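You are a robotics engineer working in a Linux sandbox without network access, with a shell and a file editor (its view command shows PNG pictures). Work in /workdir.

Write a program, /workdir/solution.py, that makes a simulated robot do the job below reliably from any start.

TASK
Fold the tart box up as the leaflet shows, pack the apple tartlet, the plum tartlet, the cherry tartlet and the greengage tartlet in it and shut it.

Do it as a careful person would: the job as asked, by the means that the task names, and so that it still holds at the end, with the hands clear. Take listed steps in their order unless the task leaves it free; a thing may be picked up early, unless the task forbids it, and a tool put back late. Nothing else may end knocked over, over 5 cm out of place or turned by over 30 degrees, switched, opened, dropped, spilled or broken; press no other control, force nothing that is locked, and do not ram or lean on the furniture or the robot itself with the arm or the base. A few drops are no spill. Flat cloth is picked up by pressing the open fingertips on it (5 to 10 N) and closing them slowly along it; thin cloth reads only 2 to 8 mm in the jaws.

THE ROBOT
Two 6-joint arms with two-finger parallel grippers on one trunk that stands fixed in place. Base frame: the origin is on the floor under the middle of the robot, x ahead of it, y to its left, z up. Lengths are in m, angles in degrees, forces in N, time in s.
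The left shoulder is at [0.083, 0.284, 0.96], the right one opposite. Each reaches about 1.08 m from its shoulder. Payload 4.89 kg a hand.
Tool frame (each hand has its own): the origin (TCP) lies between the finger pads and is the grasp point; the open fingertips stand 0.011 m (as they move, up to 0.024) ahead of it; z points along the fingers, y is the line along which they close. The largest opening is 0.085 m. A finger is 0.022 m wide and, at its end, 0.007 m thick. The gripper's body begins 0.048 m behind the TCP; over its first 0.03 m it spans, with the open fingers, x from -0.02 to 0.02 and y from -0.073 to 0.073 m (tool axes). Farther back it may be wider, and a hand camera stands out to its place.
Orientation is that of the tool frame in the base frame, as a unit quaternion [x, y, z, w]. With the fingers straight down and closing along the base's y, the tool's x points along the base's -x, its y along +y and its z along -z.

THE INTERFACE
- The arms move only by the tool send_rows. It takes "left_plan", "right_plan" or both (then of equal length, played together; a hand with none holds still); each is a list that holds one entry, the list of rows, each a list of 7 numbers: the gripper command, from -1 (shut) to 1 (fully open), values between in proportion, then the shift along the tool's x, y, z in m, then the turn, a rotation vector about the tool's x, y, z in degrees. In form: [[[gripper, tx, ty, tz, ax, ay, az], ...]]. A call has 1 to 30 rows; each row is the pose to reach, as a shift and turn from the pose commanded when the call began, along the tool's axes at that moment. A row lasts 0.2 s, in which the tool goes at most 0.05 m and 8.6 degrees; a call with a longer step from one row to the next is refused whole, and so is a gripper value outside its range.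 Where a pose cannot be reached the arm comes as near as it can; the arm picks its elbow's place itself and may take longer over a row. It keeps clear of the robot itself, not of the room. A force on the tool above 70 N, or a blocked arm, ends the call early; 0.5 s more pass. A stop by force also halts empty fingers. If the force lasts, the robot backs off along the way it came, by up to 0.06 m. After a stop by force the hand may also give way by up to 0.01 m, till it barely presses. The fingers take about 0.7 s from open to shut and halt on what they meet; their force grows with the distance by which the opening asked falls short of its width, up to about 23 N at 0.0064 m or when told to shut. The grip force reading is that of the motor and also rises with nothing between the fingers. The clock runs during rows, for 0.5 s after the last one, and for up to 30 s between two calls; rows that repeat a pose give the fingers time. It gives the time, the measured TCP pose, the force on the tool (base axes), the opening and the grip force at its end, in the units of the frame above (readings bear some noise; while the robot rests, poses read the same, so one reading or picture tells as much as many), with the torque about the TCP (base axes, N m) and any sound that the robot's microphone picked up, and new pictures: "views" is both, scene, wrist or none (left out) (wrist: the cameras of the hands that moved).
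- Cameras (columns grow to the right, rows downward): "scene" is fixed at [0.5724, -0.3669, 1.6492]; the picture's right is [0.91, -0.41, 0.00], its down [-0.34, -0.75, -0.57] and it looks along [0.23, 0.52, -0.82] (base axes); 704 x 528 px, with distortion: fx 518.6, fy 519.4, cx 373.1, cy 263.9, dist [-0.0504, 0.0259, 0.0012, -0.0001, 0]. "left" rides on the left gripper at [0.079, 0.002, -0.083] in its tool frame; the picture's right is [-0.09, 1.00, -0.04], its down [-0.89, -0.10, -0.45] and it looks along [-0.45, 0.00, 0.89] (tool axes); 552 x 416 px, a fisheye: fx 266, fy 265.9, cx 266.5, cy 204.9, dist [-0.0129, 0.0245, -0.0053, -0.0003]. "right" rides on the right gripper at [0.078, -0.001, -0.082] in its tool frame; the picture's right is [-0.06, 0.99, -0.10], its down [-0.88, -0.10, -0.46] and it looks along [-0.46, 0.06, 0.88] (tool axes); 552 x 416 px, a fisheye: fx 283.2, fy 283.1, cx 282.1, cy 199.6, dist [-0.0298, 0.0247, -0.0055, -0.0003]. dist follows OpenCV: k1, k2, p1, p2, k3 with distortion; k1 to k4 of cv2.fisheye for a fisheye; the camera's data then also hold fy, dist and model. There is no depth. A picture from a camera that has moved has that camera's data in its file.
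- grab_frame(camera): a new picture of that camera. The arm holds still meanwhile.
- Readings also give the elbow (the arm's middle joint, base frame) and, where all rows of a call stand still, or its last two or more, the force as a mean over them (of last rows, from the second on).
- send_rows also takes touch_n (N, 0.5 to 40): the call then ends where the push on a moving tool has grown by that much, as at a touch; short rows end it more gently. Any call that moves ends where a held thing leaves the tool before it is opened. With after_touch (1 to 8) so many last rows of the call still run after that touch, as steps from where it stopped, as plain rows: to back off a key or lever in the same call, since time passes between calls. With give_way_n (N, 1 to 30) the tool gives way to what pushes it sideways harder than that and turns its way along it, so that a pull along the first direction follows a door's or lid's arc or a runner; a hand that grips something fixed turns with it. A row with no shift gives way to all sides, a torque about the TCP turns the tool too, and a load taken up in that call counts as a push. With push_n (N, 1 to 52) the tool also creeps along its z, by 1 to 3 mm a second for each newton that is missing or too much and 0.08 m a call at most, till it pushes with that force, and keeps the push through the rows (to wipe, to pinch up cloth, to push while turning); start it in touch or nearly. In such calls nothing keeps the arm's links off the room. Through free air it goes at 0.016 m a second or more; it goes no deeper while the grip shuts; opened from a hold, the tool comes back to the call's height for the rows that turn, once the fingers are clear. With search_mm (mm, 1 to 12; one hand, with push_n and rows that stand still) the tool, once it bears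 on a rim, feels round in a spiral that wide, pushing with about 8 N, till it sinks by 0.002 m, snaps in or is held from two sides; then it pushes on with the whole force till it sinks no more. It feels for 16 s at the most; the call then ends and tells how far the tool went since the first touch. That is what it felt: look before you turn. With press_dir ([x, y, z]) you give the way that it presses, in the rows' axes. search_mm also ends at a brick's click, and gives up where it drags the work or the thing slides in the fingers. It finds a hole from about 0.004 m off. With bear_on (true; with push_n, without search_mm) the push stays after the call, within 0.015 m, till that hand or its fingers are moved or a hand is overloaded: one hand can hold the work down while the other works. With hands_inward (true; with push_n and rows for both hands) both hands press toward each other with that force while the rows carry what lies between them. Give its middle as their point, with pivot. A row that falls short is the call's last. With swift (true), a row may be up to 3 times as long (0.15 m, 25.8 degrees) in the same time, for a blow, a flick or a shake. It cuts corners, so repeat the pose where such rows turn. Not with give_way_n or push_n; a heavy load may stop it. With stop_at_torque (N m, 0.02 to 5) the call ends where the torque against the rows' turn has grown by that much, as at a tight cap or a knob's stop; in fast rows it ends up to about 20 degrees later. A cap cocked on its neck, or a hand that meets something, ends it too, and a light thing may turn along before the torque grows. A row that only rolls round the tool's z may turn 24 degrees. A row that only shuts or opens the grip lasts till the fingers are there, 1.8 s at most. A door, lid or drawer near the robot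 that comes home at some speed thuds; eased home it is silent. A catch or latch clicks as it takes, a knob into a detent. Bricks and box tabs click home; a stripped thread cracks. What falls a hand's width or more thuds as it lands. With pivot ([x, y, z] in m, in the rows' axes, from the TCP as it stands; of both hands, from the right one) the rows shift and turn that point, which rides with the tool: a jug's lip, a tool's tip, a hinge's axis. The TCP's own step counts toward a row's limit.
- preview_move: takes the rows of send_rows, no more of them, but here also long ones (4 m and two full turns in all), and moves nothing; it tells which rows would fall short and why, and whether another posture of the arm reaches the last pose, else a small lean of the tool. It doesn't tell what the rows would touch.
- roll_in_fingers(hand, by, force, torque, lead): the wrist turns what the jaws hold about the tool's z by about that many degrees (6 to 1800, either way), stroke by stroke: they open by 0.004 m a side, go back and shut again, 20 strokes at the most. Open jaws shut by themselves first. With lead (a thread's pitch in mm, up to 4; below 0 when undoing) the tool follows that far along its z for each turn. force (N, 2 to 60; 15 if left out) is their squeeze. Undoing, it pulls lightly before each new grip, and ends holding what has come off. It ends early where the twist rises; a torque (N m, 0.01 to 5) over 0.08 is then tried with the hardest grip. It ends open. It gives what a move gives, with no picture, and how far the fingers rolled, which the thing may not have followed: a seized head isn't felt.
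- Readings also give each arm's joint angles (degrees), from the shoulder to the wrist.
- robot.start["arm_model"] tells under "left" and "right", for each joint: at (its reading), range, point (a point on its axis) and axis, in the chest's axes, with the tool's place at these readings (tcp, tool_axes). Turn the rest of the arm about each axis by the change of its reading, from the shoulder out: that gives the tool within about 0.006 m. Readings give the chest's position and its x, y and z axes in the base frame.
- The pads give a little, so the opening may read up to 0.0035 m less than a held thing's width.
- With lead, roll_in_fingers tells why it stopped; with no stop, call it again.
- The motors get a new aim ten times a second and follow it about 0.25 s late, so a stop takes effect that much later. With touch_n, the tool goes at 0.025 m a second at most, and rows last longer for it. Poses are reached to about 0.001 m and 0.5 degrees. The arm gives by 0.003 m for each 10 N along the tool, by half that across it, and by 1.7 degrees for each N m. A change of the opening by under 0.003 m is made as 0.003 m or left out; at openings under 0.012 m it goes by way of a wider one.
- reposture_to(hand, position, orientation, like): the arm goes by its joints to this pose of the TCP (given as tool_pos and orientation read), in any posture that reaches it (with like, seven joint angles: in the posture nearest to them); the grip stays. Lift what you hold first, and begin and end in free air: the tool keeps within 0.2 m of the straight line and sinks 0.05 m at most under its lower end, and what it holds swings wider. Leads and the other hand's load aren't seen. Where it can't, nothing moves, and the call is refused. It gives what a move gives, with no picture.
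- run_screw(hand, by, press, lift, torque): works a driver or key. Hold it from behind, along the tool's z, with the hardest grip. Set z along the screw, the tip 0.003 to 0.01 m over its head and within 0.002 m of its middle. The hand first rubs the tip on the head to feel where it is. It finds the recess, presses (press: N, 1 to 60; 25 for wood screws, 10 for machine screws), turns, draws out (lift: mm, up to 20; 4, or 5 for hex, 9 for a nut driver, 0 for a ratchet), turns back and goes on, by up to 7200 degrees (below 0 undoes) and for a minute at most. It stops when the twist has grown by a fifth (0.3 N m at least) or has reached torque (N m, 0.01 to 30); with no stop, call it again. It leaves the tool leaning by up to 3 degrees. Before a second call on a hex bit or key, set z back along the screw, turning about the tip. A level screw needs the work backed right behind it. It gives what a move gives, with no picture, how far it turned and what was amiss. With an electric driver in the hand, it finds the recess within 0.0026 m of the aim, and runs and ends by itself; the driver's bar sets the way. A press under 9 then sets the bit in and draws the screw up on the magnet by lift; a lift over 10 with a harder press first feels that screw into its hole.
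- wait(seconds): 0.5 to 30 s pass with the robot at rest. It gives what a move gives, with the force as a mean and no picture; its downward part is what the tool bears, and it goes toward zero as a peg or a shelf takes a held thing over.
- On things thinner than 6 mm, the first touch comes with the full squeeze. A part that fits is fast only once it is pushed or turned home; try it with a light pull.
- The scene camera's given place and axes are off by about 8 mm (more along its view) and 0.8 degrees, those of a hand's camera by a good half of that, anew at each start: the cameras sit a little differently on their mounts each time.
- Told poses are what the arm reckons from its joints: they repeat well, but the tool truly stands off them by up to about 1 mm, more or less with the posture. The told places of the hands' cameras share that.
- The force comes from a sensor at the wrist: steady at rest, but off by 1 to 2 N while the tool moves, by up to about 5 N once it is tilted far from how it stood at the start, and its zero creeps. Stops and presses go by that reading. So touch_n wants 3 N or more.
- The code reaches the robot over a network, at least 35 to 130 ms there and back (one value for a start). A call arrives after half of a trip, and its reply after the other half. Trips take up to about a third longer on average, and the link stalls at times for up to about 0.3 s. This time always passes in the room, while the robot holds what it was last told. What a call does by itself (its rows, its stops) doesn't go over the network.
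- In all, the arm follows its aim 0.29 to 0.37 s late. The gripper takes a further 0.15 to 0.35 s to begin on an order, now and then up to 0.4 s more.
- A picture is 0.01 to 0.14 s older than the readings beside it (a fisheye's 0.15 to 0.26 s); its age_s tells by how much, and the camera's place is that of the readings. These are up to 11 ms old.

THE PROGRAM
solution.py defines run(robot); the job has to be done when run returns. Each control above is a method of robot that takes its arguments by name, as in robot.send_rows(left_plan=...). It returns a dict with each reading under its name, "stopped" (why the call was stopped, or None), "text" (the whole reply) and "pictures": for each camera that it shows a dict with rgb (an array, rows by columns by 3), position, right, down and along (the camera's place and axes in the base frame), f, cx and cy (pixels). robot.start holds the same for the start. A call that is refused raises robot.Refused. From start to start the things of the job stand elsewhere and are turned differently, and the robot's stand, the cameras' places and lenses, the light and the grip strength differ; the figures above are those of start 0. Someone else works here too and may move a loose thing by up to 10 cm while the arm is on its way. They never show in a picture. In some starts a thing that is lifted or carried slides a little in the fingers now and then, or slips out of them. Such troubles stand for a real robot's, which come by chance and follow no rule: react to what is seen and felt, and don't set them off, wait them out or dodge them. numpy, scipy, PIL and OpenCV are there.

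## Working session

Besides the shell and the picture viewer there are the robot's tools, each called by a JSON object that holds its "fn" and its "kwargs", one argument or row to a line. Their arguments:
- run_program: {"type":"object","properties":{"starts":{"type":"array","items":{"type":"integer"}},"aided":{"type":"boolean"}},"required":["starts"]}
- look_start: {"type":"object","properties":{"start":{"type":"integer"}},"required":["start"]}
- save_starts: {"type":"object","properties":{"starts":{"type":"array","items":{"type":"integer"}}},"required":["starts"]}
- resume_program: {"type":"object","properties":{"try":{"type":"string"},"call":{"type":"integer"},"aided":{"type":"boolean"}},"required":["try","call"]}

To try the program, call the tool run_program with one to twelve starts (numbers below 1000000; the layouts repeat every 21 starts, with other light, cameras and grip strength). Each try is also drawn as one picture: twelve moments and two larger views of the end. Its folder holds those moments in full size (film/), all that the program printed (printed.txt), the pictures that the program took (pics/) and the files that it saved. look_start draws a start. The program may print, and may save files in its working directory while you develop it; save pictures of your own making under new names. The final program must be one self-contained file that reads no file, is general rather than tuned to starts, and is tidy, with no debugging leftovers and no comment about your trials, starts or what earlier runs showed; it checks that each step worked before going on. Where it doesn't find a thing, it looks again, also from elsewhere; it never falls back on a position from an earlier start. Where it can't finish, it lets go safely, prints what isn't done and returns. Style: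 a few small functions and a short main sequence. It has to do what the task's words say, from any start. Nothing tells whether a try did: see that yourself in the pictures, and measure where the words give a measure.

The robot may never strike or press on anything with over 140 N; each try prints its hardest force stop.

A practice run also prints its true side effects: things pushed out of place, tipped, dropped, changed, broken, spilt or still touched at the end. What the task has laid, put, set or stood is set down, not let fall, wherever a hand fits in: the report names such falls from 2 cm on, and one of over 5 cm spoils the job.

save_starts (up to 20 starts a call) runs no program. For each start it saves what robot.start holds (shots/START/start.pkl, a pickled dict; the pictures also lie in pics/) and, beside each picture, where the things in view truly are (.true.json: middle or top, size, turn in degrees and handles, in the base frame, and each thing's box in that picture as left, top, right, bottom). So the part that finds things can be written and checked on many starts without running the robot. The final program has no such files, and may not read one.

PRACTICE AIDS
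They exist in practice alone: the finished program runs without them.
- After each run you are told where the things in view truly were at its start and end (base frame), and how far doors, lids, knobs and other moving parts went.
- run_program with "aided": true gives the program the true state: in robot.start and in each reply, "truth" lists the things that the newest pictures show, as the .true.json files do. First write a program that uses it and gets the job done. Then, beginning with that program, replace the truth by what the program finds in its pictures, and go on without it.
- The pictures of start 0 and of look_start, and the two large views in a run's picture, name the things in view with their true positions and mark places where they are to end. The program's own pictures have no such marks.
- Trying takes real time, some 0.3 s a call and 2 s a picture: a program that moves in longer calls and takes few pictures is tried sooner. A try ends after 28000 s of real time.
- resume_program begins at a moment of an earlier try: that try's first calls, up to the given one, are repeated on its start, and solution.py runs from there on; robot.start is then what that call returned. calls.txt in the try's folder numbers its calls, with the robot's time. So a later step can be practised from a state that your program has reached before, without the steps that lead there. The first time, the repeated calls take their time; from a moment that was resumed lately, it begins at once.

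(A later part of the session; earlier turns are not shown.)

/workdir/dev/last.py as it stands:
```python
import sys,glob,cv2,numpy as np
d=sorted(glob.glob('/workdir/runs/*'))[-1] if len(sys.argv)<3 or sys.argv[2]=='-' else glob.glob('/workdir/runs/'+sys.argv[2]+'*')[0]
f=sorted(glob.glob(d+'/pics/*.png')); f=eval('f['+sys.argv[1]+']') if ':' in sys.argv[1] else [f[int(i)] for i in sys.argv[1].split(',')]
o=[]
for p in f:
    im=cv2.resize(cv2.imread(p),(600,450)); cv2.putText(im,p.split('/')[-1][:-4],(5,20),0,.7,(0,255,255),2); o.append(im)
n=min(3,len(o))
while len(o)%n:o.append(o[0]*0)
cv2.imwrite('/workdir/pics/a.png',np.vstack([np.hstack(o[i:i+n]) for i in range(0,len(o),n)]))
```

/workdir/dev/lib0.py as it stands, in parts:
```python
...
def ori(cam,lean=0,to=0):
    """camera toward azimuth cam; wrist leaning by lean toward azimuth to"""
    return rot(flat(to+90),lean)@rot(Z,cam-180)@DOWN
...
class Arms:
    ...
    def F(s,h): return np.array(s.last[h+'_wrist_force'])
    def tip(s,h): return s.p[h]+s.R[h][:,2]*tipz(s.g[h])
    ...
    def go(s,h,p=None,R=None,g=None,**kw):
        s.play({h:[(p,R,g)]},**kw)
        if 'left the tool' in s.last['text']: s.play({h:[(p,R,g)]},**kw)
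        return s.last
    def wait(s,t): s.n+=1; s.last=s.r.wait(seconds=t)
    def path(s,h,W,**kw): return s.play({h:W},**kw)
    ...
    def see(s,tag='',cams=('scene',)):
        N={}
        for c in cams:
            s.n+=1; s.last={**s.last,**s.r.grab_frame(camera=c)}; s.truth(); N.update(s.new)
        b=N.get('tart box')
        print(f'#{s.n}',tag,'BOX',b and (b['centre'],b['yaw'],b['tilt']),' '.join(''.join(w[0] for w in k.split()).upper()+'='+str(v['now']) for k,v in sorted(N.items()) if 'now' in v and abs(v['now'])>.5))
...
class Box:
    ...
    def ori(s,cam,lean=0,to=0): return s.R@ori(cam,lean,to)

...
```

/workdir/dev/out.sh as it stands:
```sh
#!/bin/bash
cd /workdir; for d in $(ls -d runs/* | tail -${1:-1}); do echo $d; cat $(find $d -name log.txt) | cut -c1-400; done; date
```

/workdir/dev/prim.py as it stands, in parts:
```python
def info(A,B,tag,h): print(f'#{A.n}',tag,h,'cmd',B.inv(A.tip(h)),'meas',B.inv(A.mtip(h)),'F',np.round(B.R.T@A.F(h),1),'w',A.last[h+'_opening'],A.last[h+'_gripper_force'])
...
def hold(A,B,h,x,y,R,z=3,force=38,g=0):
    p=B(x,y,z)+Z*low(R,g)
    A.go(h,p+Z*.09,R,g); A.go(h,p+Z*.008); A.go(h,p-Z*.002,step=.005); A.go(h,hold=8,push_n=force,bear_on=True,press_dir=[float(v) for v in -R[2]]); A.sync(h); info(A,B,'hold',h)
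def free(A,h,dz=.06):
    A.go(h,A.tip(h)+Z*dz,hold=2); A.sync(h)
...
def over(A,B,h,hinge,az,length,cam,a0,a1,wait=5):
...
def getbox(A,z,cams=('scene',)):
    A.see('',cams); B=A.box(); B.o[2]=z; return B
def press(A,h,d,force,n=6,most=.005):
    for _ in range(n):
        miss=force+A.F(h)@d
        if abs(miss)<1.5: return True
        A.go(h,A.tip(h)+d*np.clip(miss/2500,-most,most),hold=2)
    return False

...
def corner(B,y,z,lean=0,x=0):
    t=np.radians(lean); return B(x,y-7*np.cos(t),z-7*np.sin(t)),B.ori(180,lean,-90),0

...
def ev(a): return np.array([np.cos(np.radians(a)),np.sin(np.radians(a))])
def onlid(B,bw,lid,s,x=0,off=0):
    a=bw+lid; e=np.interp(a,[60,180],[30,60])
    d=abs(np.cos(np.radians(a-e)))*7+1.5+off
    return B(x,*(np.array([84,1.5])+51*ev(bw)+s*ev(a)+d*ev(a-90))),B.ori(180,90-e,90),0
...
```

{"fn": "resume_program", "kwargs": {
  "try": "030_start20",
  "call": 197,
  "aided": true
}}

```text
start 20: the program ran to its end; ended at 386 s after 48 calls; force stops 0; side effects: none; picture: runs/031_start20/film.png
truly, at the start (base frame, m): tart box middle [0.731, 0.065, 0.738], turned -4.0 degrees; apple tartlet middle [0.937, -0.122, 0.759], turned -64.0 degrees; tart box inside top [0.731, 0.067, 0.74], turned -4.0 degrees; plum tartlet middle [0.986, -0.196, 0.759], turned -150.0 degrees; cherry tartlet middle [0.833, -0.217, 0.759], turned 175.0 degrees; greengage tartlet middle [0.887, -0.286, 0.759], turned -118.0 degrees; tart box left back ear middle [0.634, 0.181, 0.738], turned to 0.0 degrees (shut 90.0, open 0.0); tart box left side middle [0.627, 0.072, 0.738], turned to -0.0 degrees (shut 90.0, open 0.0); tart box left lid wing middle [0.651, 0.289, 0.738], turned to 0.0 degrees (shut 90.0, open 0.0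); tart box left front ear middle [0.619, -0.038, 0.738], turned to -0.0 degrees (shut 90.0, open 0.0); tart box back wall middle [0.738, 0.175, 0.738], turned to -0.0 degrees (shut 90.0, open 0.0); tart box lid middle [0.745, 0.279, 0.738], turned to 0.0 degrees (shut 90.0, open 0.0); tart box front wall middle [0.724, -0.044, 0.738], turned to -0.0 degrees (shut 90.0, open 0.0); pastry board middle [0.908, -0.204, 0.743], turned 130.0 degrees; tart box inner wall middle [0.72, -0.102, 0.738], turned to 0.0 degrees (shut 90.0, open 0.0); tart box wall top middle [0.722, -0.073, 0.738], turned to -0.0 degrees (shut 90.0, open 0.0)
truly, at the end (base frame, m): tart box middle [0.737, 0.058, 0.738], turned -5.0 degrees; apple tartlet middle [0.937, -0.122, 0.759], turned -64.0 degrees; tart box inside top [0.737, 0.06, 0.74], turned -5.0 degrees; plum tartlet middle [0.986, -0.196, 0.759], turned -150.0 degrees; cherry tartlet middle [0.833, -0.217, 0.759], turned 175.0 degrees; greengage tartlet middle [0.887, -0.286, 0.759], turned -118.0 degrees; tart box wall top middle [0.729, -0.023, 0.79], turned to 85.3 degrees (shut 90.0, open 0.0); tart box front wall middle [0.729, -0.026, 0.764], turned to 89.5 degrees (shut 90.0, open 0.0); tart box inner wall middle [0.73, -0.019, 0.765], turned to 93.8 degrees (shut 90.0, open 0.0); tart box left front ear middle [0.68, -0.018, 0.764], turned to 89.6 degrees (shut 90.0, open 0.0); tart box left side middle [0.658, 0.065, 0.764], turned to 89.1 degrees (shut 90.0, open 0.0); tart box right side middle [0.816, 0.051, 0.764], turned to 89.0 degrees (shut 90.0, open 0.0); tart box left back ear middle [0.694, 0.146, 0.764], turned to 84.3 degrees (shut 90.0, open 0.0); tart box right back ear middle [0.796, 0.138, 0.764],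 turned to 81.5 degrees (shut 90.0, open 0.0); tart box back wall middle [0.747, 0.167, 0.741], turned to 4.6 degrees (shut 90.0, open 0.0); pastry board middle [0.908, -0.204, 0.743], turned 130.0 degrees
truly, parts that move: tart box left back ear turns from 90 (shut) to 0 (open) degrees: 0 at the start, 0 to 84.3 on the way, 84.3 at the end; tart box left side turns from 90 (shut) to 0 (open) degrees: -0 at the start, -0 to 89.2 on the way, 89.1 at the end; tart box left lid wing turns from 90 (shut) to 0 (open) degrees: 0 at the start, 0 to 143.6 on the way, 83.9 at the end; tart box left front ear turns from 90 (shut) to 0 (open) degrees: -0 at the start, -0 to 89.9 on the way, 89.6 at the end; tart box back wall turns from 90 (shut) to 0 (open) degrees: -0 at the start, -0.1 to 4.6 on the way, 4.6 at the end; tart box lid turns from 90 (shut) to 0 (open) degrees: 0 at the start, -1.1 to 20.3 on the way, 20.3 at the end; tart box front wall turns from 90 (shut) to 0 (open) degrees: -0 at the start, -0 to 90.4 on the way, 89.5 at the end; tart box inner wall turns from 90 (shut) to 0 (open) degrees: 0 at the start, 0 to 93.8 on the way, 93.8 at the end
```

```bash
cd /workdir && dev/out.sh && python3 dev/last.py "-9:"
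```

```text
runs/031_start20
#1  BOX ([0.737, 0.058, 0.739], -5.0, 0) LBE=84.3 LLW=84.0 LS=89.1 LF=88.3 RBE=81.3 RLW=84.5 RS=89.1 WT=87.2
#4 pinch right cmd [ -0.  -80.5  22. ] meas [ -1.1 -80.3  21.5] F [-0.2  0.4  1.4] w 0.0096 70.8
#8 tilt BOX ([0.737, 0.054, 0.765], -5.0, 18) FW=89.5 IW=93.6 LBE=84.3 LFE=89.6 LS=89.1 L=-1.1 LF=88.2 RBE=81.3 RS=89.1 WT=87.0
#10 l left cmd [  0.  237.6 115.5] meas [ -1.4 237.  116.1] F [ 1.4  0.1 -2.3] w 0.0 54.8
#10 r right cmd [ -0.  -80.5  22. ] meas [ -1.1 -80.7  22.1] F [ 0.  -0.5  0.2] w 0.0092 70.9
#11 under BOX ([0.737, 0.058, 0.741], -5.0, 1) FW=90.4 IW=93.4 LFE=89.9 LLW=83.9 LS=89.1 L=18.7 LF=88.2 RLW=84.4 RS=89.0 WT=87.2
#12 l left cmd [ -0.   89.8 187.5] meas [ -1.2  89.5 188.6] F [ 0.8 -0.2 -1.9] w 0.0 54.7
#12 r right cmd [ -0.  -80.5  22. ] meas [ -1.2 -80.6  22. ] F [0.3 0.9 0.7] w 0.0096 70.2
#13 up BOX ([0.737, 0.058, 0.739], -5.0, 0) FW=89.8 IW=93.7 LBE=84.3 LFE=89.6 LLW=83.9 LS=89.1 RBE=81.5 RLW=84.4 RS=89.0 WT=87.0
#14 l left cmd [  0.   40.5 169.1] meas [ -1.6  40.2 170.4] F [ 0.7 -0.  -1.2] w 0.0 54.6
#14 r right cmd [ -0.  -80.5  22. ] meas [ -1.3 -80.6  22.1] F [0.1 0.3 1.1] w 0.0096 69.9
#16  BOX ([0.737, 0.058, 0.739], -5.0, 0) BW=4.4 FW=89.6 IW=93.7 LBE=84.3 LFE=89.6 LLW=83.9 LS=89.1 RBE=81.5 RLW=84.4 RS=89.0 WT=86.9
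#21  BOX ([0.737, 0.058, 0.738], -5.0, 0) BW=4.6 FW=89.5 IW=93.8 LBE=84.3 LFE=89.6 LLW=83.9 LS=89.1 RBE=81.5 RLW=84.4 RS=89.0 WT=85.3
#22 l left cmd [ -0.    2.1 145.3] meas [ -1.9   1.9 146.6] F [ 0.8 -0.4 -1.5] w 0.0 55.5
#22 r right cmd [  0.  -91.2  25.3] meas [ -1.2 -91.   25.3] F [1.9 0.9 0.8] w 0.0 56.4
#24  BOX ([0.737, 0.058, 0.738], -5.0, 0) BW=4.6 FW=89.5 IW=93.8 LBE=84.3 LFE=89.6 LLW=83.9 LS=89.1 RBE=81.5 RS=89.0 WT=85.3
#25 l left cmd [ -0.  -24.4 111.6] meas [ -1.6 -24.4 113.1] F [ 1.2 -0.2 -1.5] w 0.0 55.3
#25 r right cmd [  0.  -91.2  25.3] meas [ -1.2 -91.   25.3] F [1.9 0.8 0.6] w 0.0 56.3
#27  BOX ([0.737, 0.058, 0.738], -5.0, 0) BW=4.6 FW=89.5 IW=93.8 LBE=84.3 LFE=89.6 LS=89.1 L=20.3 RBE=81.5 RS=89.0 WT=85.3
#28 l left cmd [  0.  -30.5  98.3] meas [ -1.4 -30.9  99.3] F [ 0.5 -0.3 -0.9] w 0.0 54.9
#28 r right cmd [  0.  -91.2  25.3] meas [ -1.2 -91.1  25.3] F [1.9 0.8 0.1] w 0.0 57.2
#30  BOX ([0.737, 0.058, 0.738], -5.0, 0) BW=4.6 FW=89.5 IW=93.8 LBE=84.3 LFE=89.6 LS=89.1 L=20.3 RBE=81.5 RS=89.0 WT=85.3
#31 l left cmd [ -0.  -34.6  86.4] meas [ -2.1 -34.9  87.9] F [ 0.7 -0.6 -0.9] w 0.0 54.7
#31 r right cmd [  0.  -91.2  25.3] meas [ -1.2 -90.9  25.3] F [1.7 1.1 0.5] w 0.0 57.0
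#33  BOX ([0.737, 0.058, 0.738], -5.0, 0) BW=4.6 FW=89.5 IW=93.8 LBE=84.3 LFE=89.6 LS=89.1 L=20.3 RBE=81.5 RS=89.0 WT=85.3
#34 l left cmd [  0.  -37.4  74.2] meas [ -1.7 -37.6  75.6] F [ 0.4 -0.4 -0.6] w 0.0 54.8
#34 r right cmd [  0.  -91.2  25.3] meas [ -1.2 -91.   25.3] F [2.2 1.1 0.3] w 0.0 56.4
#36  BOX ([0.737, 0.058, 0.738], -5.0, 0) BW=4.6 FW=89.5 IW=93.8 LBE=84.3 LFE=89.6 LS=89.1 L=20.3 RBE=81.5 RS=89.0 WT=85.3
#37 l left cmd [ -0.  -39.   61.7] meas [ -1.2 -39.3  62.6] F [ 0.8  0.3 -0.7] w 0.0 55.2
#37 r right cmd [  0.  -91.2  25.3] meas [ -1.2 -91.   25.3] F [1.8 1.  0.3] w 0.0 56.3
#39  BOX ([0.737, 0.058, 0.738], -5.0, 0) BW=4.6 FW=89.5 IW=93.8 LBE=84.3 LFE=89.6 LS=89.1 L=20.3 RBE=81.5 RS=89.0 WT=85.3
#40 l left cmd [  0.  -39.2  57.5] meas [ -1.1 -39.   58.3] F [ 0.4 -0.2 -0.7] w 0.0 55.0
#40 r right cmd [  0.  -91.2  25.3] meas [ -1.2 -91.   25.3] F [1.9 0.8 0.3] w 0.0 56.4
#42  BOX ([0.737, 0.058, 0.738], -5.0, 0) BW=4.6 FW=89.5 IW=93.8 LBE=84.3 LFE=89.6 LS=89.1 L=20.3 RBE=81.5 RS=89.0 WT=85.3
#48  BOX ([0.737, 0.058, 0.738], -5.0, 0) BW=4.6 FW=89.5 IW=93.8 LBE=84.3 LFE=89.6 LS=89.1 RBE=81.5 RS=89.0 WT=85.3
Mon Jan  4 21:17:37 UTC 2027
```

```bash
cd /workdir && cat >> dev/prim.py <<'E'
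def back_up(A,B,dbg=False):
    R=B.ori(270,25,-90); g=B(-79,25,24)
    A.go(Rr,g+Z*.07,R,.03); A.go(Rr,g); A.go(Rr,g=0,hold=4); info(A,B,'pinch',Rr)
    A.go(Rr,g+Z*.04,hold=2)
    RL=B.ori(90,55,180)
    def at(a): return B(-64,*(np.array([84,1.5])+42*ev(a)+12.5*ev(a-90))),RL,0
    A.go(L,B(-135,120,100),RL,0); A.go(L,B(-135,120,16))
    if dbg: A.see('',('scene',L))
    A.go(L,B(-64,120,14)); A.go(Rr,g-Z*.003,step=.008,hold=2); info(A,B,'down',Rr); info(A,B,'',L)
    if dbg: A.see('',('scene',L))
    A.path(L,[at(a) for a in range(45,91,5)],hold=2); A.wait(5); info(A,B,'down',Rr); info(A,B,'',L)
    if dbg: A.see('',('scene',L))
    A.path(L,[at(a) for a in (80,70,60,50,40)]+[(B(-135,125,25),),(B(-150,125,100),)])
    A.go(Rr,g,g=.03,hold=3); A.go(Rr,g+Z*.07)
E
cat > dev/e13.py <<'E'
def run(robot):
    A=Arms(robot); z=.737; B=getbox(A,z)
    hold(A,B,Rr,0,170,B.ori(180,30,-90))
    over(A,B,L,(0,293),90,44,180,80,158,wait=30); A.see('rel',(L,))
    over(A,B,L,(0,293),90,44,180,80,175,wait=10); A.see('rel',(L,))
    free(A,Rr,.1); A.go(L,B(0,300,150))
    back_up(A,B,True); A.see('',('scene',L))
E
cat dev/lib0.py dev/prim.py dev/e13.py > solution.py
```

```text
(no output)
```

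{"fn": "resume_program", "kwargs": {
  "try": "030_start20",
  "call": 197,
  "aided": true
}}

```text
start 20: the program ran to its end; ended at 436 s after 40 calls; force stops 0; side effects: none; picture: runs/032_start20/film.png
truly, at the start (base frame, m): tart box middle [0.731, 0.065, 0.738], turned -4.0 degrees; apple tartlet middle [0.937, -0.122, 0.759], turned -64.0 degrees; tart box inside top [0.731, 0.067, 0.74], turned -4.0 degrees; plum tartlet middle [0.986, -0.196, 0.759], turned -150.0 degrees; cherry tartlet middle [0.833, -0.217, 0.759], turned 175.0 degrees; greengage tartlet middle [0.887, -0.286, 0.759], turned -118.0 degrees; tart box left back ear middle [0.634, 0.181, 0.738], turned to 0.0 degrees (shut 90.0, open 0.0); tart box left side middle [0.627, 0.072, 0.738], turned to -0.0 degrees (shut 90.0, open 0.0); tart box left lid wing middle [0.651, 0.289, 0.738], turned to 0.0 degrees (shut 90.0, open 0.0); tart box left front ear middle [0.619, -0.038, 0.738], turned to -0.0 degrees (shut 90.0, open 0.0); tart box back wall middle [0.738, 0.175, 0.738], turned to -0.0 degrees (shut 90.0, open 0.0); tart box lid middle [0.745, 0.279, 0.738], turned to 0.0 degrees (shut 90.0, open 0.0); tart box front wall middle [0.724, -0.044, 0.738], turned to -0.0 degrees (shut 90.0, open 0.0); pastry board middle [0.908, -0.204, 0.743], turned 130.0 degrees; tart box inner wall middle [0.72, -0.102, 0.738], turned to 0.0 degrees (shut 90.0, open 0.0); tart box wall top middle [0.722, -0.073, 0.738], turned to -0.0 degrees (shut 90.0, open 0.0)
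truly, at the end (base frame, m): tart box middle [0.737, 0.058, 0.738], turned -5.0 degrees; apple tartlet middle [0.937, -0.122, 0.759], turned -64.0 degrees; tart box inside top [0.737, 0.06, 0.74], turned -5.0 degrees; plum tartlet middle [0.986, -0.196, 0.759], turned -150.0 degrees; cherry tartlet middle [0.833, -0.217, 0.759], turned 175.0 degrees; greengage tartlet middle [0.887, -0.286, 0.759], turned -118.0 degrees; tart box left side middle [0.658, 0.065, 0.764], turned to 89.3 degrees (shut 90.0, open 0.0); tart box left lid wing middle [0.676, 0.244, 0.833], turned to 83.9 degrees (shut 90.0, open 0.0); tart box left back ear middle [0.693, 0.145, 0.764], turned to 84.9 degrees (shut 90.0, open 0.0); tart box left front ear middle [0.68, -0.018, 0.764], turned to 89.6 degrees (shut 90.0, open 0.0); tart box wall top middle [0.73, -0.023, 0.79], turned to 82.1 degrees (shut 90.0, open 0.0); tart box inner wall middle [0.73, -0.019, 0.765], turned to 97.1 degrees (shut 90.0, open 0.0); tart box front wall middle [0.73, -0.026, 0.764], turned to 89.5 degrees (shut 90.0, open 0.0); tart box back wall middle [0.746, 0.162, 0.754], turned to 36.7 degrees (shut 90.0, open 0.0); tart box right back ear middle [0.795, 0.137, 0.765], turned to 84.2 degrees (shut 90.0, open 0.0); tart box right side middle [0.816, 0.051, 0.764], turned to 88.7 degrees (shut 90.0, open 0.0)
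truly, parts that move: tart box left back ear turns from 90 (shut) to 0 (open) degrees: 0 at the start, 0 to 89.5 on the way, 84.9 at the end; tart box left side turns from 90 (shut) to 0 (open) degrees: -0 at the start, -0 to 89.4 on the way, 89.3 at the end; tart box left lid wing turns from 90 (shut) to 0 (open) degrees: 0 at the start, 0 to 84 on the way, 83.9 at the end; tart box left front ear turns from 90 (shut) to 0 (open) degrees: -0 at the start, -0 to 89.6 on the way, 89.6 at the end; tart box back wall turns from 90 (shut) to 0 (open) degrees: -0 at the start, -2.2 to 89.2 on the way, 36.7 at the end; tart box lid turns from 90 (shut) to 0 (open) degrees: 0 at the start, -1.6 to 0.9 on the way, -0.8 at the end; tart box front wall turns from 90 (shut) to 0 (open) degrees: -0 at the start, -0 to 89.5 on the way, 89.5 at the end; tart box inner wall turns from 90 (shut) to 0 (open) degrees: 0 at the start, 0 to 97.1 on the way, 97.1 at the end
```

```bash
cd /workdir && dev/out.sh && python3 dev/last.py "-6:"
```

```text
runs/032_start20
#1  BOX ([0.737, 0.058, 0.739], -5.0, 0) LBE=84.3 LLW=84.0 LS=89.1 LF=88.3 RBE=81.3 RLW=84.5 RS=89.1 WT=87.2
#5 hold right cmd [ -0.3 169.7   3.3] meas [ -0.3 169.7   3.3] F [-7.9 -6.5 37.2] w 0.0 50.4
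#9 over left cmd [ -0.  267.2  16.4] meas [ -0.8 267.1  18.1] F [0.2 2.8 1.5] w 0.0 54.8
#11 rel BOX ([0.737, 0.058, 0.739], -5.0, 0) IW=92.0 LBE=84.3 LLW=84.0 LS=89.1 LF=91.3 RBE=81.3 RLW=84.4 RS=89.1
#15 over left cmd [ -0.  264.3   6.1] meas [ -0.7 263.8   7.8] F [-1.4  1.1  2.3] w 0.0 55.0
#17 rel BOX ([0.737, 0.058, 0.739], -5.0, 0) IW=92.0 LBE=84.3 LLW=83.9 LS=89.1 LF=102.7 RBE=81.3 RLW=84.4 RS=89.1
#22 pinch right cmd [-79.  25.  24.] meas [-78.6  25.1  24.3] F [1.7 1.3 0.8] w 0.0028 64.9
#27  BOX ([0.736, 0.058, 0.777], -5.0, 1) BW=-2.2 FW=89.4 IW=92.0 LBE=84.3 LLW=83.9 LS=89.4 L=-0.9 LF=102.7 RBE=81.3 RS=89.1 WT=87.1
#29 down right cmd [-79.  25.  21.] meas [-76.5  25.2  27.2] F [ 4.3  1.1 12.8] w 0.0028 65.2
#29  left cmd [-64. 120.  14.] meas [-65.4 119.7  15. ] F [-4.8  1.3 -1.8] w 0.0 54.5
#31  BOX ([0.739, 0.058, 0.741], -6.0, 2) BW=47.7 FW=89.5 IW=97.1 LBE=86.1 LLW=83.9 LS=89.0 LF=102.7 RBE=85.7 RS=88.6 WT=82.1
#33 down right cmd [-79.  25.  21.] meas [-78.1  24.8  25. ] F [1.7 0.1 9.4] w 0.0028 65.2
#33  left cmd [-64.   96.5  43.5] meas [-65.3  96.3  44.4] F [-2.2  2.   2.3] w 0.0 60.6
#35  BOX ([0.738, 0.058, 0.74], -5.0, 1) BW=89.1 IW=97.1 LBE=89.5 LLW=83.9 LS=89.2 L=0.9 LF=102.7 RBE=89.5 RLW=84.4 RS=88.7
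#40  BOX ([0.737, 0.058, 0.738], -5.0, 0) BW=36.7 IW=97.1 LBE=84.9 LLW=83.9 LS=89.3 L=-0.8 LF=102.6 RBE=84.2 RS=88.7 WT=82.1
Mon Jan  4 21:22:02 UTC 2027
```

```bash
cd /workdir && tail -1 runs/032_start20/calls.txt && cat > dev/e13.py <<'E'
def run(robot):
    A=Arms(robot); z=.737; B=getbox(A,z)
    A.go(Rr,*corner(B,-68,90,30)); A.go(Rr,*corner(B,-68,62,30),hold=2); press(A,Rr,-Z,18); info(A,B,'r',Rr)
    p,R,g=onlid(B,33,0,140,off=5); A.go(L,B(-150,330,150),B.ori(135,55,135),0); A.go(L,B(0,340,110),R,0); A.go(L,p+B.R@Y*.06)
    A.go(L,p); A.see('',(L,))
    for k in((40,45,50,55),(60,65,70,75),(80,85,90)):
        A.path(L,[onlid(B,a,0,138) for a in k],hold=2); info(A,B,'l',L); A.see('up',(L,))
    for k in((10,20),(30,40)):
        A.path(L,[onlid(B,89,a,125) for a in k],step=.008,hold=2); info(A,B,'l',L); info(A,B,'r',Rr); A.see('',(L,))
    A.go(Rr,*corner(B,-140,90,30))
    for k in((50,60),(70,),(78,),(84,),(90,),(92,)):
        A.path(L,[onlid(B,89,a,125) for a in k],step=.008,hold=2); info(A,B,'l',L); A.see('',('scene',Rr))
        if np.linalg.norm(A.F(L))>25: break
    A.wait(5); A.go(L,A.tip(L)+Z*.08); A.wait(4); A.see('',('scene',Rr,L))
E
cat dev/lib0.py dev/prim.py dev/e13.py > solution.py
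```

```text
237 435.8 s grab_frame
```

{"fn": "resume_program", "kwargs": {
  "try": "032_start20",
  "call": 237,
  "aided": true
}}

```text
start 20: the program ran to its end; ended at 484 s after 46 calls; force stops 0; side effects: tart box lid is still touched; picture: runs/033_start20/film.png
truly, at the start (base frame, m): tart box middle [0.731, 0.065, 0.738], turned -4.0 degrees; apple tartlet middle [0.937, -0.122, 0.759], turned -64.0 degrees; tart box inside top [0.731, 0.067, 0.74], turned -4.0 degrees; plum tartlet middle [0.986, -0.196, 0.759], turned -150.0 degrees; cherry tartlet middle [0.833, -0.217, 0.759], turned 175.0 degrees; greengage tartlet middle [0.887, -0.286, 0.759], turned -118.0 degrees; tart box left back ear middle [0.634, 0.181, 0.738], turned to 0.0 degrees (shut 90.0, open 0.0); tart box left side middle [0.627, 0.072, 0.738], turned to -0.0 degrees (shut 90.0, open 0.0); tart box left lid wing middle [0.651, 0.289, 0.738], turned to 0.0 degrees (shut 90.0, open 0.0); tart box left front ear middle [0.619, -0.038, 0.738], turned to -0.0 degrees (shut 90.0, open 0.0); tart box back wall middle [0.738, 0.175, 0.738], turned to -0.0 degrees (shut 90.0, open 0.0); tart box lid middle [0.745, 0.279, 0.738], turned to 0.0 degrees (shut 90.0, open 0.0); tart box front wall middle [0.724, -0.044, 0.738], turned to -0.0 degrees (shut 90.0, open 0.0); pastry board middle [0.908, -0.204, 0.743], turned 130.0 degrees; tart box inner wall middle [0.72, -0.102, 0.738], turned to 0.0 degrees (shut 90.0, open 0.0); tart box wall top middle [0.722, -0.073, 0.738], turned to -0.0 degrees (shut 90.0, open 0.0)
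truly, at the end (base frame, m): tart box middle [0.706, -0.11, 0.738], turned -15.0 degrees; apple tartlet middle [0.937, -0.122, 0.759], turned -64.0 degrees; tart box inside top [0.707, -0.108, 0.74], turned -15.0 degrees; plum tartlet middle [0.986, -0.196, 0.759], turned -150.0 degrees; cherry tartlet middle [0.833, -0.217, 0.759], turned 175.0 degrees; greengage tartlet middle [0.887, -0.286, 0.759], turned -118.0 degrees; tart box lid middle [0.736, 0.001, 0.863], turned to 19.0 degrees (shut 90.0, open 0.0); tart box lid flap middle [0.733, -0.011, 0.939], turned to 102.6 degrees (shut 90.0, open 0.0); tart box left lid wing middle [0.657, 0.002, 0.869], turned to 83.9 degrees (shut 90.0, open 0.0); tart box right lid wing middle [0.805, -0.037, 0.869], turned to 84.4 degrees (shut 90.0, open 0.0); tart box right side middle [0.783, -0.13, 0.764], turned to 88.8 degrees (shut 90.0, open 0.0); tart box right back ear middle [0.777, -0.044, 0.765], turned to 87.5 degrees (shut 90.0, open 0.0); tart box wall top middle [0.686, -0.188, 0.79], turned to 82.1 degrees (shut 90.0, open 0.0); tart box back wall middle [0.731, -0.018, 0.762], turned to 64.6 degrees (shut 90.0, open 0.0); tart box inner wall middle [0.687, -0.185, 0.765], turned to 97.0 degrees (shut 90.0, open 0.0); tart box left back ear middle [0.678, -0.018, 0.765], turned to 87.6 degrees (shut 90.0, open 0.0)
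truly, parts that move: tart box left back ear turns from 90 (shut) to 0 (open) degrees: 0 at the start, 0 to 90 on the way, 87.6 at the end; tart box left side turns from 90 (shut) to 0 (open) degrees: -0 at the start, -0 to 89.4 on the way, 88.9 at the end; tart box left lid wing turns from 90 (shut) to 0 (open) degrees: 0 at the start, 0 to 84 on the way, 83.9 at the end; tart box left front ear turns from 90 (shut) to 0 (open) degrees: -0 at the start, -0 to 89.6 on the way, 89.6 at the end; tart box back wall turns from 90 (shut) to 0 (open) degrees: -0 at the start, -2.2 to 90.5 on the way, 64.6 at the end; tart box lid turns from 90 (shut) to 0 (open) degrees: 0 at the start, -1.6 to 36.8 on the way, 19 at the end; tart box front wall turns from 90 (shut) to 0 (open) degrees: -0 at the start, -0 to -0 on the way, -0 at the end; tart box inner wall turns from 90 (shut) to 0 (open) degrees: 0 at the start, 0 to 97.1 on the way, 97 at the end
```

```bash
cd /workdir && dev/out.sh && python3 dev/last.py "-9:"
```

```text
runs/033_start20
#1  BOX ([0.737, 0.058, 0.738], -5.0, 0) BW=36.7 IW=97.1 LBE=84.9 LLW=83.9 LS=89.3 L=-0.8 LF=102.6 RBE=84.2 RS=88.7 WT=82.1
#6 r right cmd [ -0.  -74.1  46. ] meas [  0.6 -72.1  54.2] F [ 0.6  3.7 17. ] w 0.0 56.9
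#11  BOX ([0.737, 0.058, 0.739], -5.0, 0) IW=97.0 LBE=84.9 LLW=83.9 LS=89.2 L=-0.8 LF=102.6 RBE=84.2 RLW=84.4 RS=88.7 WT=82.1
#12 l left cmd [ -0.  198.8 151.8] meas [ -0.6 199.5 151. ] F [ 0.7 -1.6 -1. ] w 0.0 55.2
#13 up BOX ([0.737, 0.058, 0.739], -5.0, 0) IW=97.0 LBE=86.6 LLW=83.9 LS=89.0 L=1.5 LF=102.6 RBE=86.5 RLW=84.4 RS=88.7 WT=82.1
#14 l left cmd [ -0.  139.4 182.3] meas [  0.1 140.5 181.5] F [ 1.1 -1.  -1.3] w 0.0 54.7
#15 up BOX ([0.737, 0.057, 0.739], -5.0, 0) IW=97.0 LBE=88.1 LLW=83.9 LS=89.0 L=3.7 LF=102.6 RBE=88.1 RLW=84.4 RS=88.7 WT=82.1
#16 l left cmd [ -0.   89.8 190.5] meas [ -0.2  90.4 189.9] F [ 0.3 -0.1 -1.5] w 0.0 55.4
#17 up BOX ([0.737, 0.057, 0.739], -5.0, 0) BW=84.5 IW=97.0 LLW=83.9 LS=89.0 L=5.7 LF=102.6 RBE=89.2 RLW=84.4 RS=88.7 WT=82.1
#18 l left cmd [  0.   48.2 172.1] meas [ -0.1  49.2 172. ] F [ 0.8  0.5 -1. ] w 0.0 55.2
#18 r right cmd [ -0.  -74.1  46. ] meas [  1.  -72.9  54.1] F [ 0.7  1.2 17.3] w 0.0 57.0
#19  BOX ([0.737, 0.057, 0.739], -5.0, 0) BW=90.5 IW=97.0 LBE=90.0 LLW=83.9 LS=88.9 L=16.0 LF=102.6 RLW=84.4 RS=88.7 WT=82.1
#20 l left cmd [  0.    8.2 151.2] meas [  0.6   9.3 151. ] F [ 0.4  0.5 -0.4] w 0.0 55.5
#20 r right cmd [ -0.  -74.1  46. ] meas [  1.1 -72.8  54.1] F [ 0.8  1.2 17. ] w 0.0 56.8
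#21  BOX ([0.737, 0.057, 0.739], -5.0, 0) BW=90.5 IW=97.0 LLW=83.9 LS=88.9 L=36.8 LF=102.6 RBE=90.0 RLW=84.4 RS=88.8 WT=82.1
#23 l left cmd [  0.  -21.1 118.9] meas [  0.5 -20.4 118.6] F [ 0.4 -0.3 -0.8] w 0.0 55.2
#25  BOX ([0.707, -0.11, 0.738], -15.0, 0) BW=57.7 IW=97.0 LBE=87.0 LLW=83.9 LS=88.9 L=17.7 LF=102.6 RBE=86.9 RLW=84.4 RS=88.8 WT=82.1
#26 l left cmd [ -0.  -30.7 100.3] meas [  0.3 -29.7  99.8] F [ 0.3 -0.1 -0.5] w 0.0 54.7
#28  BOX ([0.707, -0.11, 0.738], -15.0, 0) BW=60.8 IW=97.0 LBE=87.3 LLW=83.9 L=18.7 LF=102.6 RBE=87.2 RLW=84.4 RS=88.8 WT=82.1
#29 l left cmd [ -0.  -36.   84.4] meas [  0.4 -35.6  84.7] F [ 0.4  0.1 -0.5] w 0.0 54.6
#31  BOX ([0.707, -0.11, 0.739], -15.0, 0) BW=62.8 IW=97.0 LBE=87.5 LLW=83.9 L=18.8 LF=102.6 RBE=87.4 RLW=84.4 RS=88.8 WT=82.1
#32 l left cmd [ -0.  -38.6  72.1] meas [  0.5 -38.4  72. ] F [ 0.7 -0.  -0.3] w 0.0 55.0
#34  BOX ([0.707, -0.11, 0.739], -15.0, 0) BW=63.9 IW=97.0 LBE=87.6 LLW=83.9 L=18.9 LF=102.6 RBE=87.5 RLW=84.4 RS=88.8 WT=82.1
#35 l left cmd [  0.  -40.   59.6] meas [  0.2 -39.8  59.4] F [ 0.4  0.1 -1.1] w 0.0 54.7
#37  BOX ([0.707, -0.11, 0.738], -15.0, 0) BW=64.6 IW=97.0 LBE=87.6 LLW=83.9 LS=88.9 L=18.9 RBE=87.5 RLW=84.4 RS=88.8 WT=82.1
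#38 l left cmd [ -0.  -40.2  55.4] meas [  0.1 -39.4  55.3] F [ 0.5  0.2 -0.5] w 0.0 54.6
#40  BOX ([0.707, -0.11, 0.738], -15.0, 0) BW=64.7 IW=97.0 LBE=87.6 LLW=83.9 LS=88.9 L=18.9 RBE=87.5 RLW=84.4 RS=88.8 WT=82.1
#46  BOX ([0.706, -0.11, 0.738], -15.0, 0) BW=64.6 IW=97.0 LBE=87.6 LLW=83.9 L=19.0 LF=102.6 RBE=87.5 RLW=84.4 RS=88.8 WT=82.1
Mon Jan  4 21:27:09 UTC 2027
```

```bash
cd /workdir && cat > dev/e13.py <<'E'
def run(robot):
    A=Arms(robot); z=.737; B=getbox(A,z)
    A.path(L,[onlid(B,89,a,125) for a in(30,20,10,0)]+[onlid(B,a,0,138) for a in(80,70,62)],hold=2); A.see('',('scene',L))
    A.path(Rr,[corner(B,-70,80,30),corner(B,-110,70,42),corner(B,-105,40,42),corner(B,-86,40,42)])
    A.path(L,[onlid(B,a,0,138) for a in(70,80,90)]+[onlid(B,89,a,125) for a in(10,20,30,40)]); A.see('',('scene',Rr))
    for k in((50,60),(70,),(78,),(84,),(90,),(92,)):
        A.path(L,[onlid(B,89,a,125) for a in k],step=.008,hold=2); info(A,B,'l',L); A.see('',('scene',Rr))
        if np.linalg.norm(A.F(L))>25: break
    A.wait(5); A.go(L,A.tip(L)+Z*.08,step=.008); A.wait(4); A.see('',('scene',Rr,L))
E
cat dev/lib0.py dev/prim.py dev/e13.py > solution.py
```

```text
(no output)
```

{"fn": "resume_program", "kwargs": {
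  "try": "033_start20",
  "call": 258,
  "aided": true
}}

```text
start 20: the program ran to its end; ended at 491 s after 32 calls; force stops 0; side effects: none; picture: runs/034_start20/film.png
truly, at the start (base frame, m): tart box middle [0.731, 0.065, 0.738], turned -4.0 degrees; apple tartlet middle [0.937, -0.122, 0.759], turned -64.0 degrees; tart box inside top [0.731, 0.067, 0.74], turned -4.0 degrees; plum tartlet middle [0.986, -0.196, 0.759], turned -150.0 degrees; cherry tartlet middle [0.833, -0.217, 0.759], turned 175.0 degrees; greengage tartlet middle [0.887, -0.286, 0.759], turned -118.0 degrees; tart box left back ear middle [0.634, 0.181, 0.738], turned to 0.0 degrees (shut 90.0, open 0.0); tart box left side middle [0.627, 0.072, 0.738], turned to -0.0 degrees (shut 90.0, open 0.0); tart box left lid wing middle [0.651, 0.289, 0.738], turned to 0.0 degrees (shut 90.0, open 0.0); tart box left front ear middle [0.619, -0.038, 0.738], turned to -0.0 degrees (shut 90.0, open 0.0); tart box back wall middle [0.738, 0.175, 0.738], turned to -0.0 degrees (shut 90.0, open 0.0); tart box lid middle [0.745, 0.279, 0.738], turned to 0.0 degrees (shut 90.0, open 0.0); tart box front wall middle [0.724, -0.044, 0.738], turned to -0.0 degrees (shut 90.0, open 0.0); pastry board middle [0.908, -0.204, 0.743], turned 130.0 degrees; tart box inner wall middle [0.72, -0.102, 0.738], turned to 0.0 degrees (shut 90.0, open 0.0); tart box wall top middle [0.722, -0.073, 0.738], turned to -0.0 degrees (shut 90.0, open 0.0)
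truly, at the end (base frame, m): tart box middle [0.737, 0.055, 0.739], turned -5.0 degrees; apple tartlet middle [0.937, -0.122, 0.759], turned -64.0 degrees; tart box inside top [0.737, 0.057, 0.74], turned -5.0 degrees; plum tartlet middle [0.986, -0.196, 0.759], turned -150.0 degrees; cherry tartlet middle [0.833, -0.217, 0.759], turned 175.0 degrees; greengage tartlet middle [0.887, -0.286, 0.759], turned -118.0 degrees; tart box wall top middle [0.73, -0.026, 0.79], turned to 82.1 degrees (shut 90.0, open 0.0); tart box front wall middle [0.73, -0.029, 0.764], turned to 89.5 degrees (shut 90.0, open 0.0); tart box inner wall middle [0.73, -0.022, 0.765], turned to 97.1 degrees (shut 90.0, open 0.0); tart box lid flap middle [0.731, -0.014, 0.769], turned to 102.4 degrees (shut 90.0, open 0.0); tart box left front ear middle [0.68, -0.021, 0.764], turned to 89.6 degrees (shut 90.0, open 0.0); tart box lid middle [0.737, 0.06, 0.79], turned to 89.5 degrees (shut 90.0, open 0.0); tart box left lid wing middle [0.662, 0.063, 0.77], turned to 87.8 degrees (shut 90.0, open 0.0); tart box left side middle [0.658, 0.062, 0.764], turned to 89.2 degrees (shut 90.0, open 0.0); tart box right side middle [0.816, 0.048, 0.764], turned to 89.2 degrees (shut 90.0, open 0.0); tart box back wall middle [0.744, 0.139, 0.764], turned to 90.4 degrees (shut 90.0, open 0.0)
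truly, parts that move: tart box left back ear turns from 90 (shut) to 0 (open) degrees: 0 at the start, 0 to 90 on the way, 89.9 at the end; tart box left side turns from 90 (shut) to 0 (open) degrees: -0 at the start, -0 to 89.3 on the way, 89.2 at the end; tart box left lid wing turns from 90 (shut) to 0 (open) degrees: 0 at the start, 0 to 87.8 on the way, 87.8 at the end; tart box left front ear turns from 90 (shut) to 0 (open) degrees: -0 at the start, -0 to 89.6 on the way, 89.6 at the end; tart box back wall turns from 90 (shut) to 0 (open) degrees: -0 at the start, -0 to 90.5 on the way, 90.4 at the end; tart box lid turns from 90 (shut) to 0 (open) degrees: 0 at the start, -0.8 to 89.5 on the way, 89.5 at the end; tart box front wall turns from 90 (shut) to 0 (open) degrees: -0 at the start, -0 to 89.5 on the way, 89.5 at the end; tart box inner wall turns from 90 (shut) to 0 (open) degrees: 0 at the start, 0 to 97.1 on the way, 97.1 at the end
```

```bash
cd /workdir && dev/out.sh && python3 dev/last.py "-9:"
```

```text
runs/034_start20
#1  BOX ([0.737, 0.057, 0.739], -5.0, 0) FW=89.5 IW=97.0 LFE=89.6 LLW=83.9 LS=88.9 L=36.8 LF=102.6 RLW=84.4 RS=88.8 WT=82.1
#4  BOX ([0.737, 0.057, 0.739], -5.0, 0) FW=89.5 IW=97.0 LFE=89.6 LLW=83.9 LS=88.9 L=16.0 LF=102.6 RLW=84.4 RS=88.8 WT=82.1
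#8  BOX ([0.737, 0.055, 0.739], -5.0, 0) BW=90.5 FW=89.5 IW=97.0 LFE=89.6 LLW=83.9 LS=88.9 L=37.0 LF=102.6 RBE=90.0 RLW=84.4 RS=88.8 WT=82.1
#9 l left cmd [ -0.  -21.1 118.9] meas [  0.2 -21.7 119. ] F [-0.5  1.3  0. ] w 0.0 54.6
#11  BOX ([0.737, 0.055, 0.739], -5.0, 0) BW=90.5 FW=89.5 IW=97.1 LLW=86.9 LS=88.9 L=57.3 LF=102.6 RBE=90.0 RLW=86.7 RS=88.8 WT=82.1
#12 l left cmd [ -0.  -30.7 100.3] meas [  0.2 -31.1 100.7] F [ 0.2  0.6 -0.4] w 0.0 55.0
#14  BOX ([0.737, 0.055, 0.739], -5.0, 0) BW=90.5 FW=89.5 IW=97.1 LLW=87.2 LS=88.9 L=67.2 LF=102.6 RBE=90.0 RLW=87.1 RS=88.8 WT=82.1
#15 l left cmd [  0.  -36.   84.4] meas [  0.2 -36.6  84.2] F [-0.1 -0.   0.6] w 0.0 55.1
#17  BOX ([0.737, 0.055, 0.738], -5.0, 0) BW=90.5 FW=89.5 IW=97.1 LBE=90.0 LLW=87.4 LS=88.9 L=75.5 LF=102.6 RBE=90.0 RLW=87.3 RS=88.8 WT=82.1
#18 l left cmd [ -0.  -38.6  72.1] meas [  0.6 -39.   72.6] F [-0.   0.3  0. ] w 0.0 55.3
#20  BOX ([0.737, 0.055, 0.738], -5.0, 0) BW=90.5 FW=89.5 IW=97.1 LBE=90.0 LLW=87.6 LS=88.9 L=81.3 LF=102.5 RS=88.8 WT=82.1
#21 l left cmd [  0.  -40.   59.6] meas [ -0.1 -40.3  59.9] F [0.  0.  0.4] w 0.0 54.9
#23  BOX ([0.737, 0.055, 0.738], -5.0, 0) BW=90.5 FW=89.5 IW=97.1 LBE=90.0 LLW=87.8 LS=89.1 L=87.4 LF=102.4 RS=89.1 WT=82.1
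#24 l left cmd [  0.  -40.2  55.4] meas [  0.1 -40.4  55.9] F [ 0.2 -0.8  1. ] w 0.0 54.9
#26  BOX ([0.737, 0.055, 0.738], -5.0, 0) BW=90.4 FW=89.5 IW=97.1 LBE=89.9 LLW=87.8 LS=89.2 L=89.4 LF=102.4 RS=89.2 WT=82.1
#32  BOX ([0.737, 0.055, 0.739], -5.0, 0) BW=90.4 FW=89.5 IW=97.1 LBE=89.9 LFE=89.6 LLW=87.8 LS=89.2 L=89.5 LF=102.4 RS=89.2 WT=82.1
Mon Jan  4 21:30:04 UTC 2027
```

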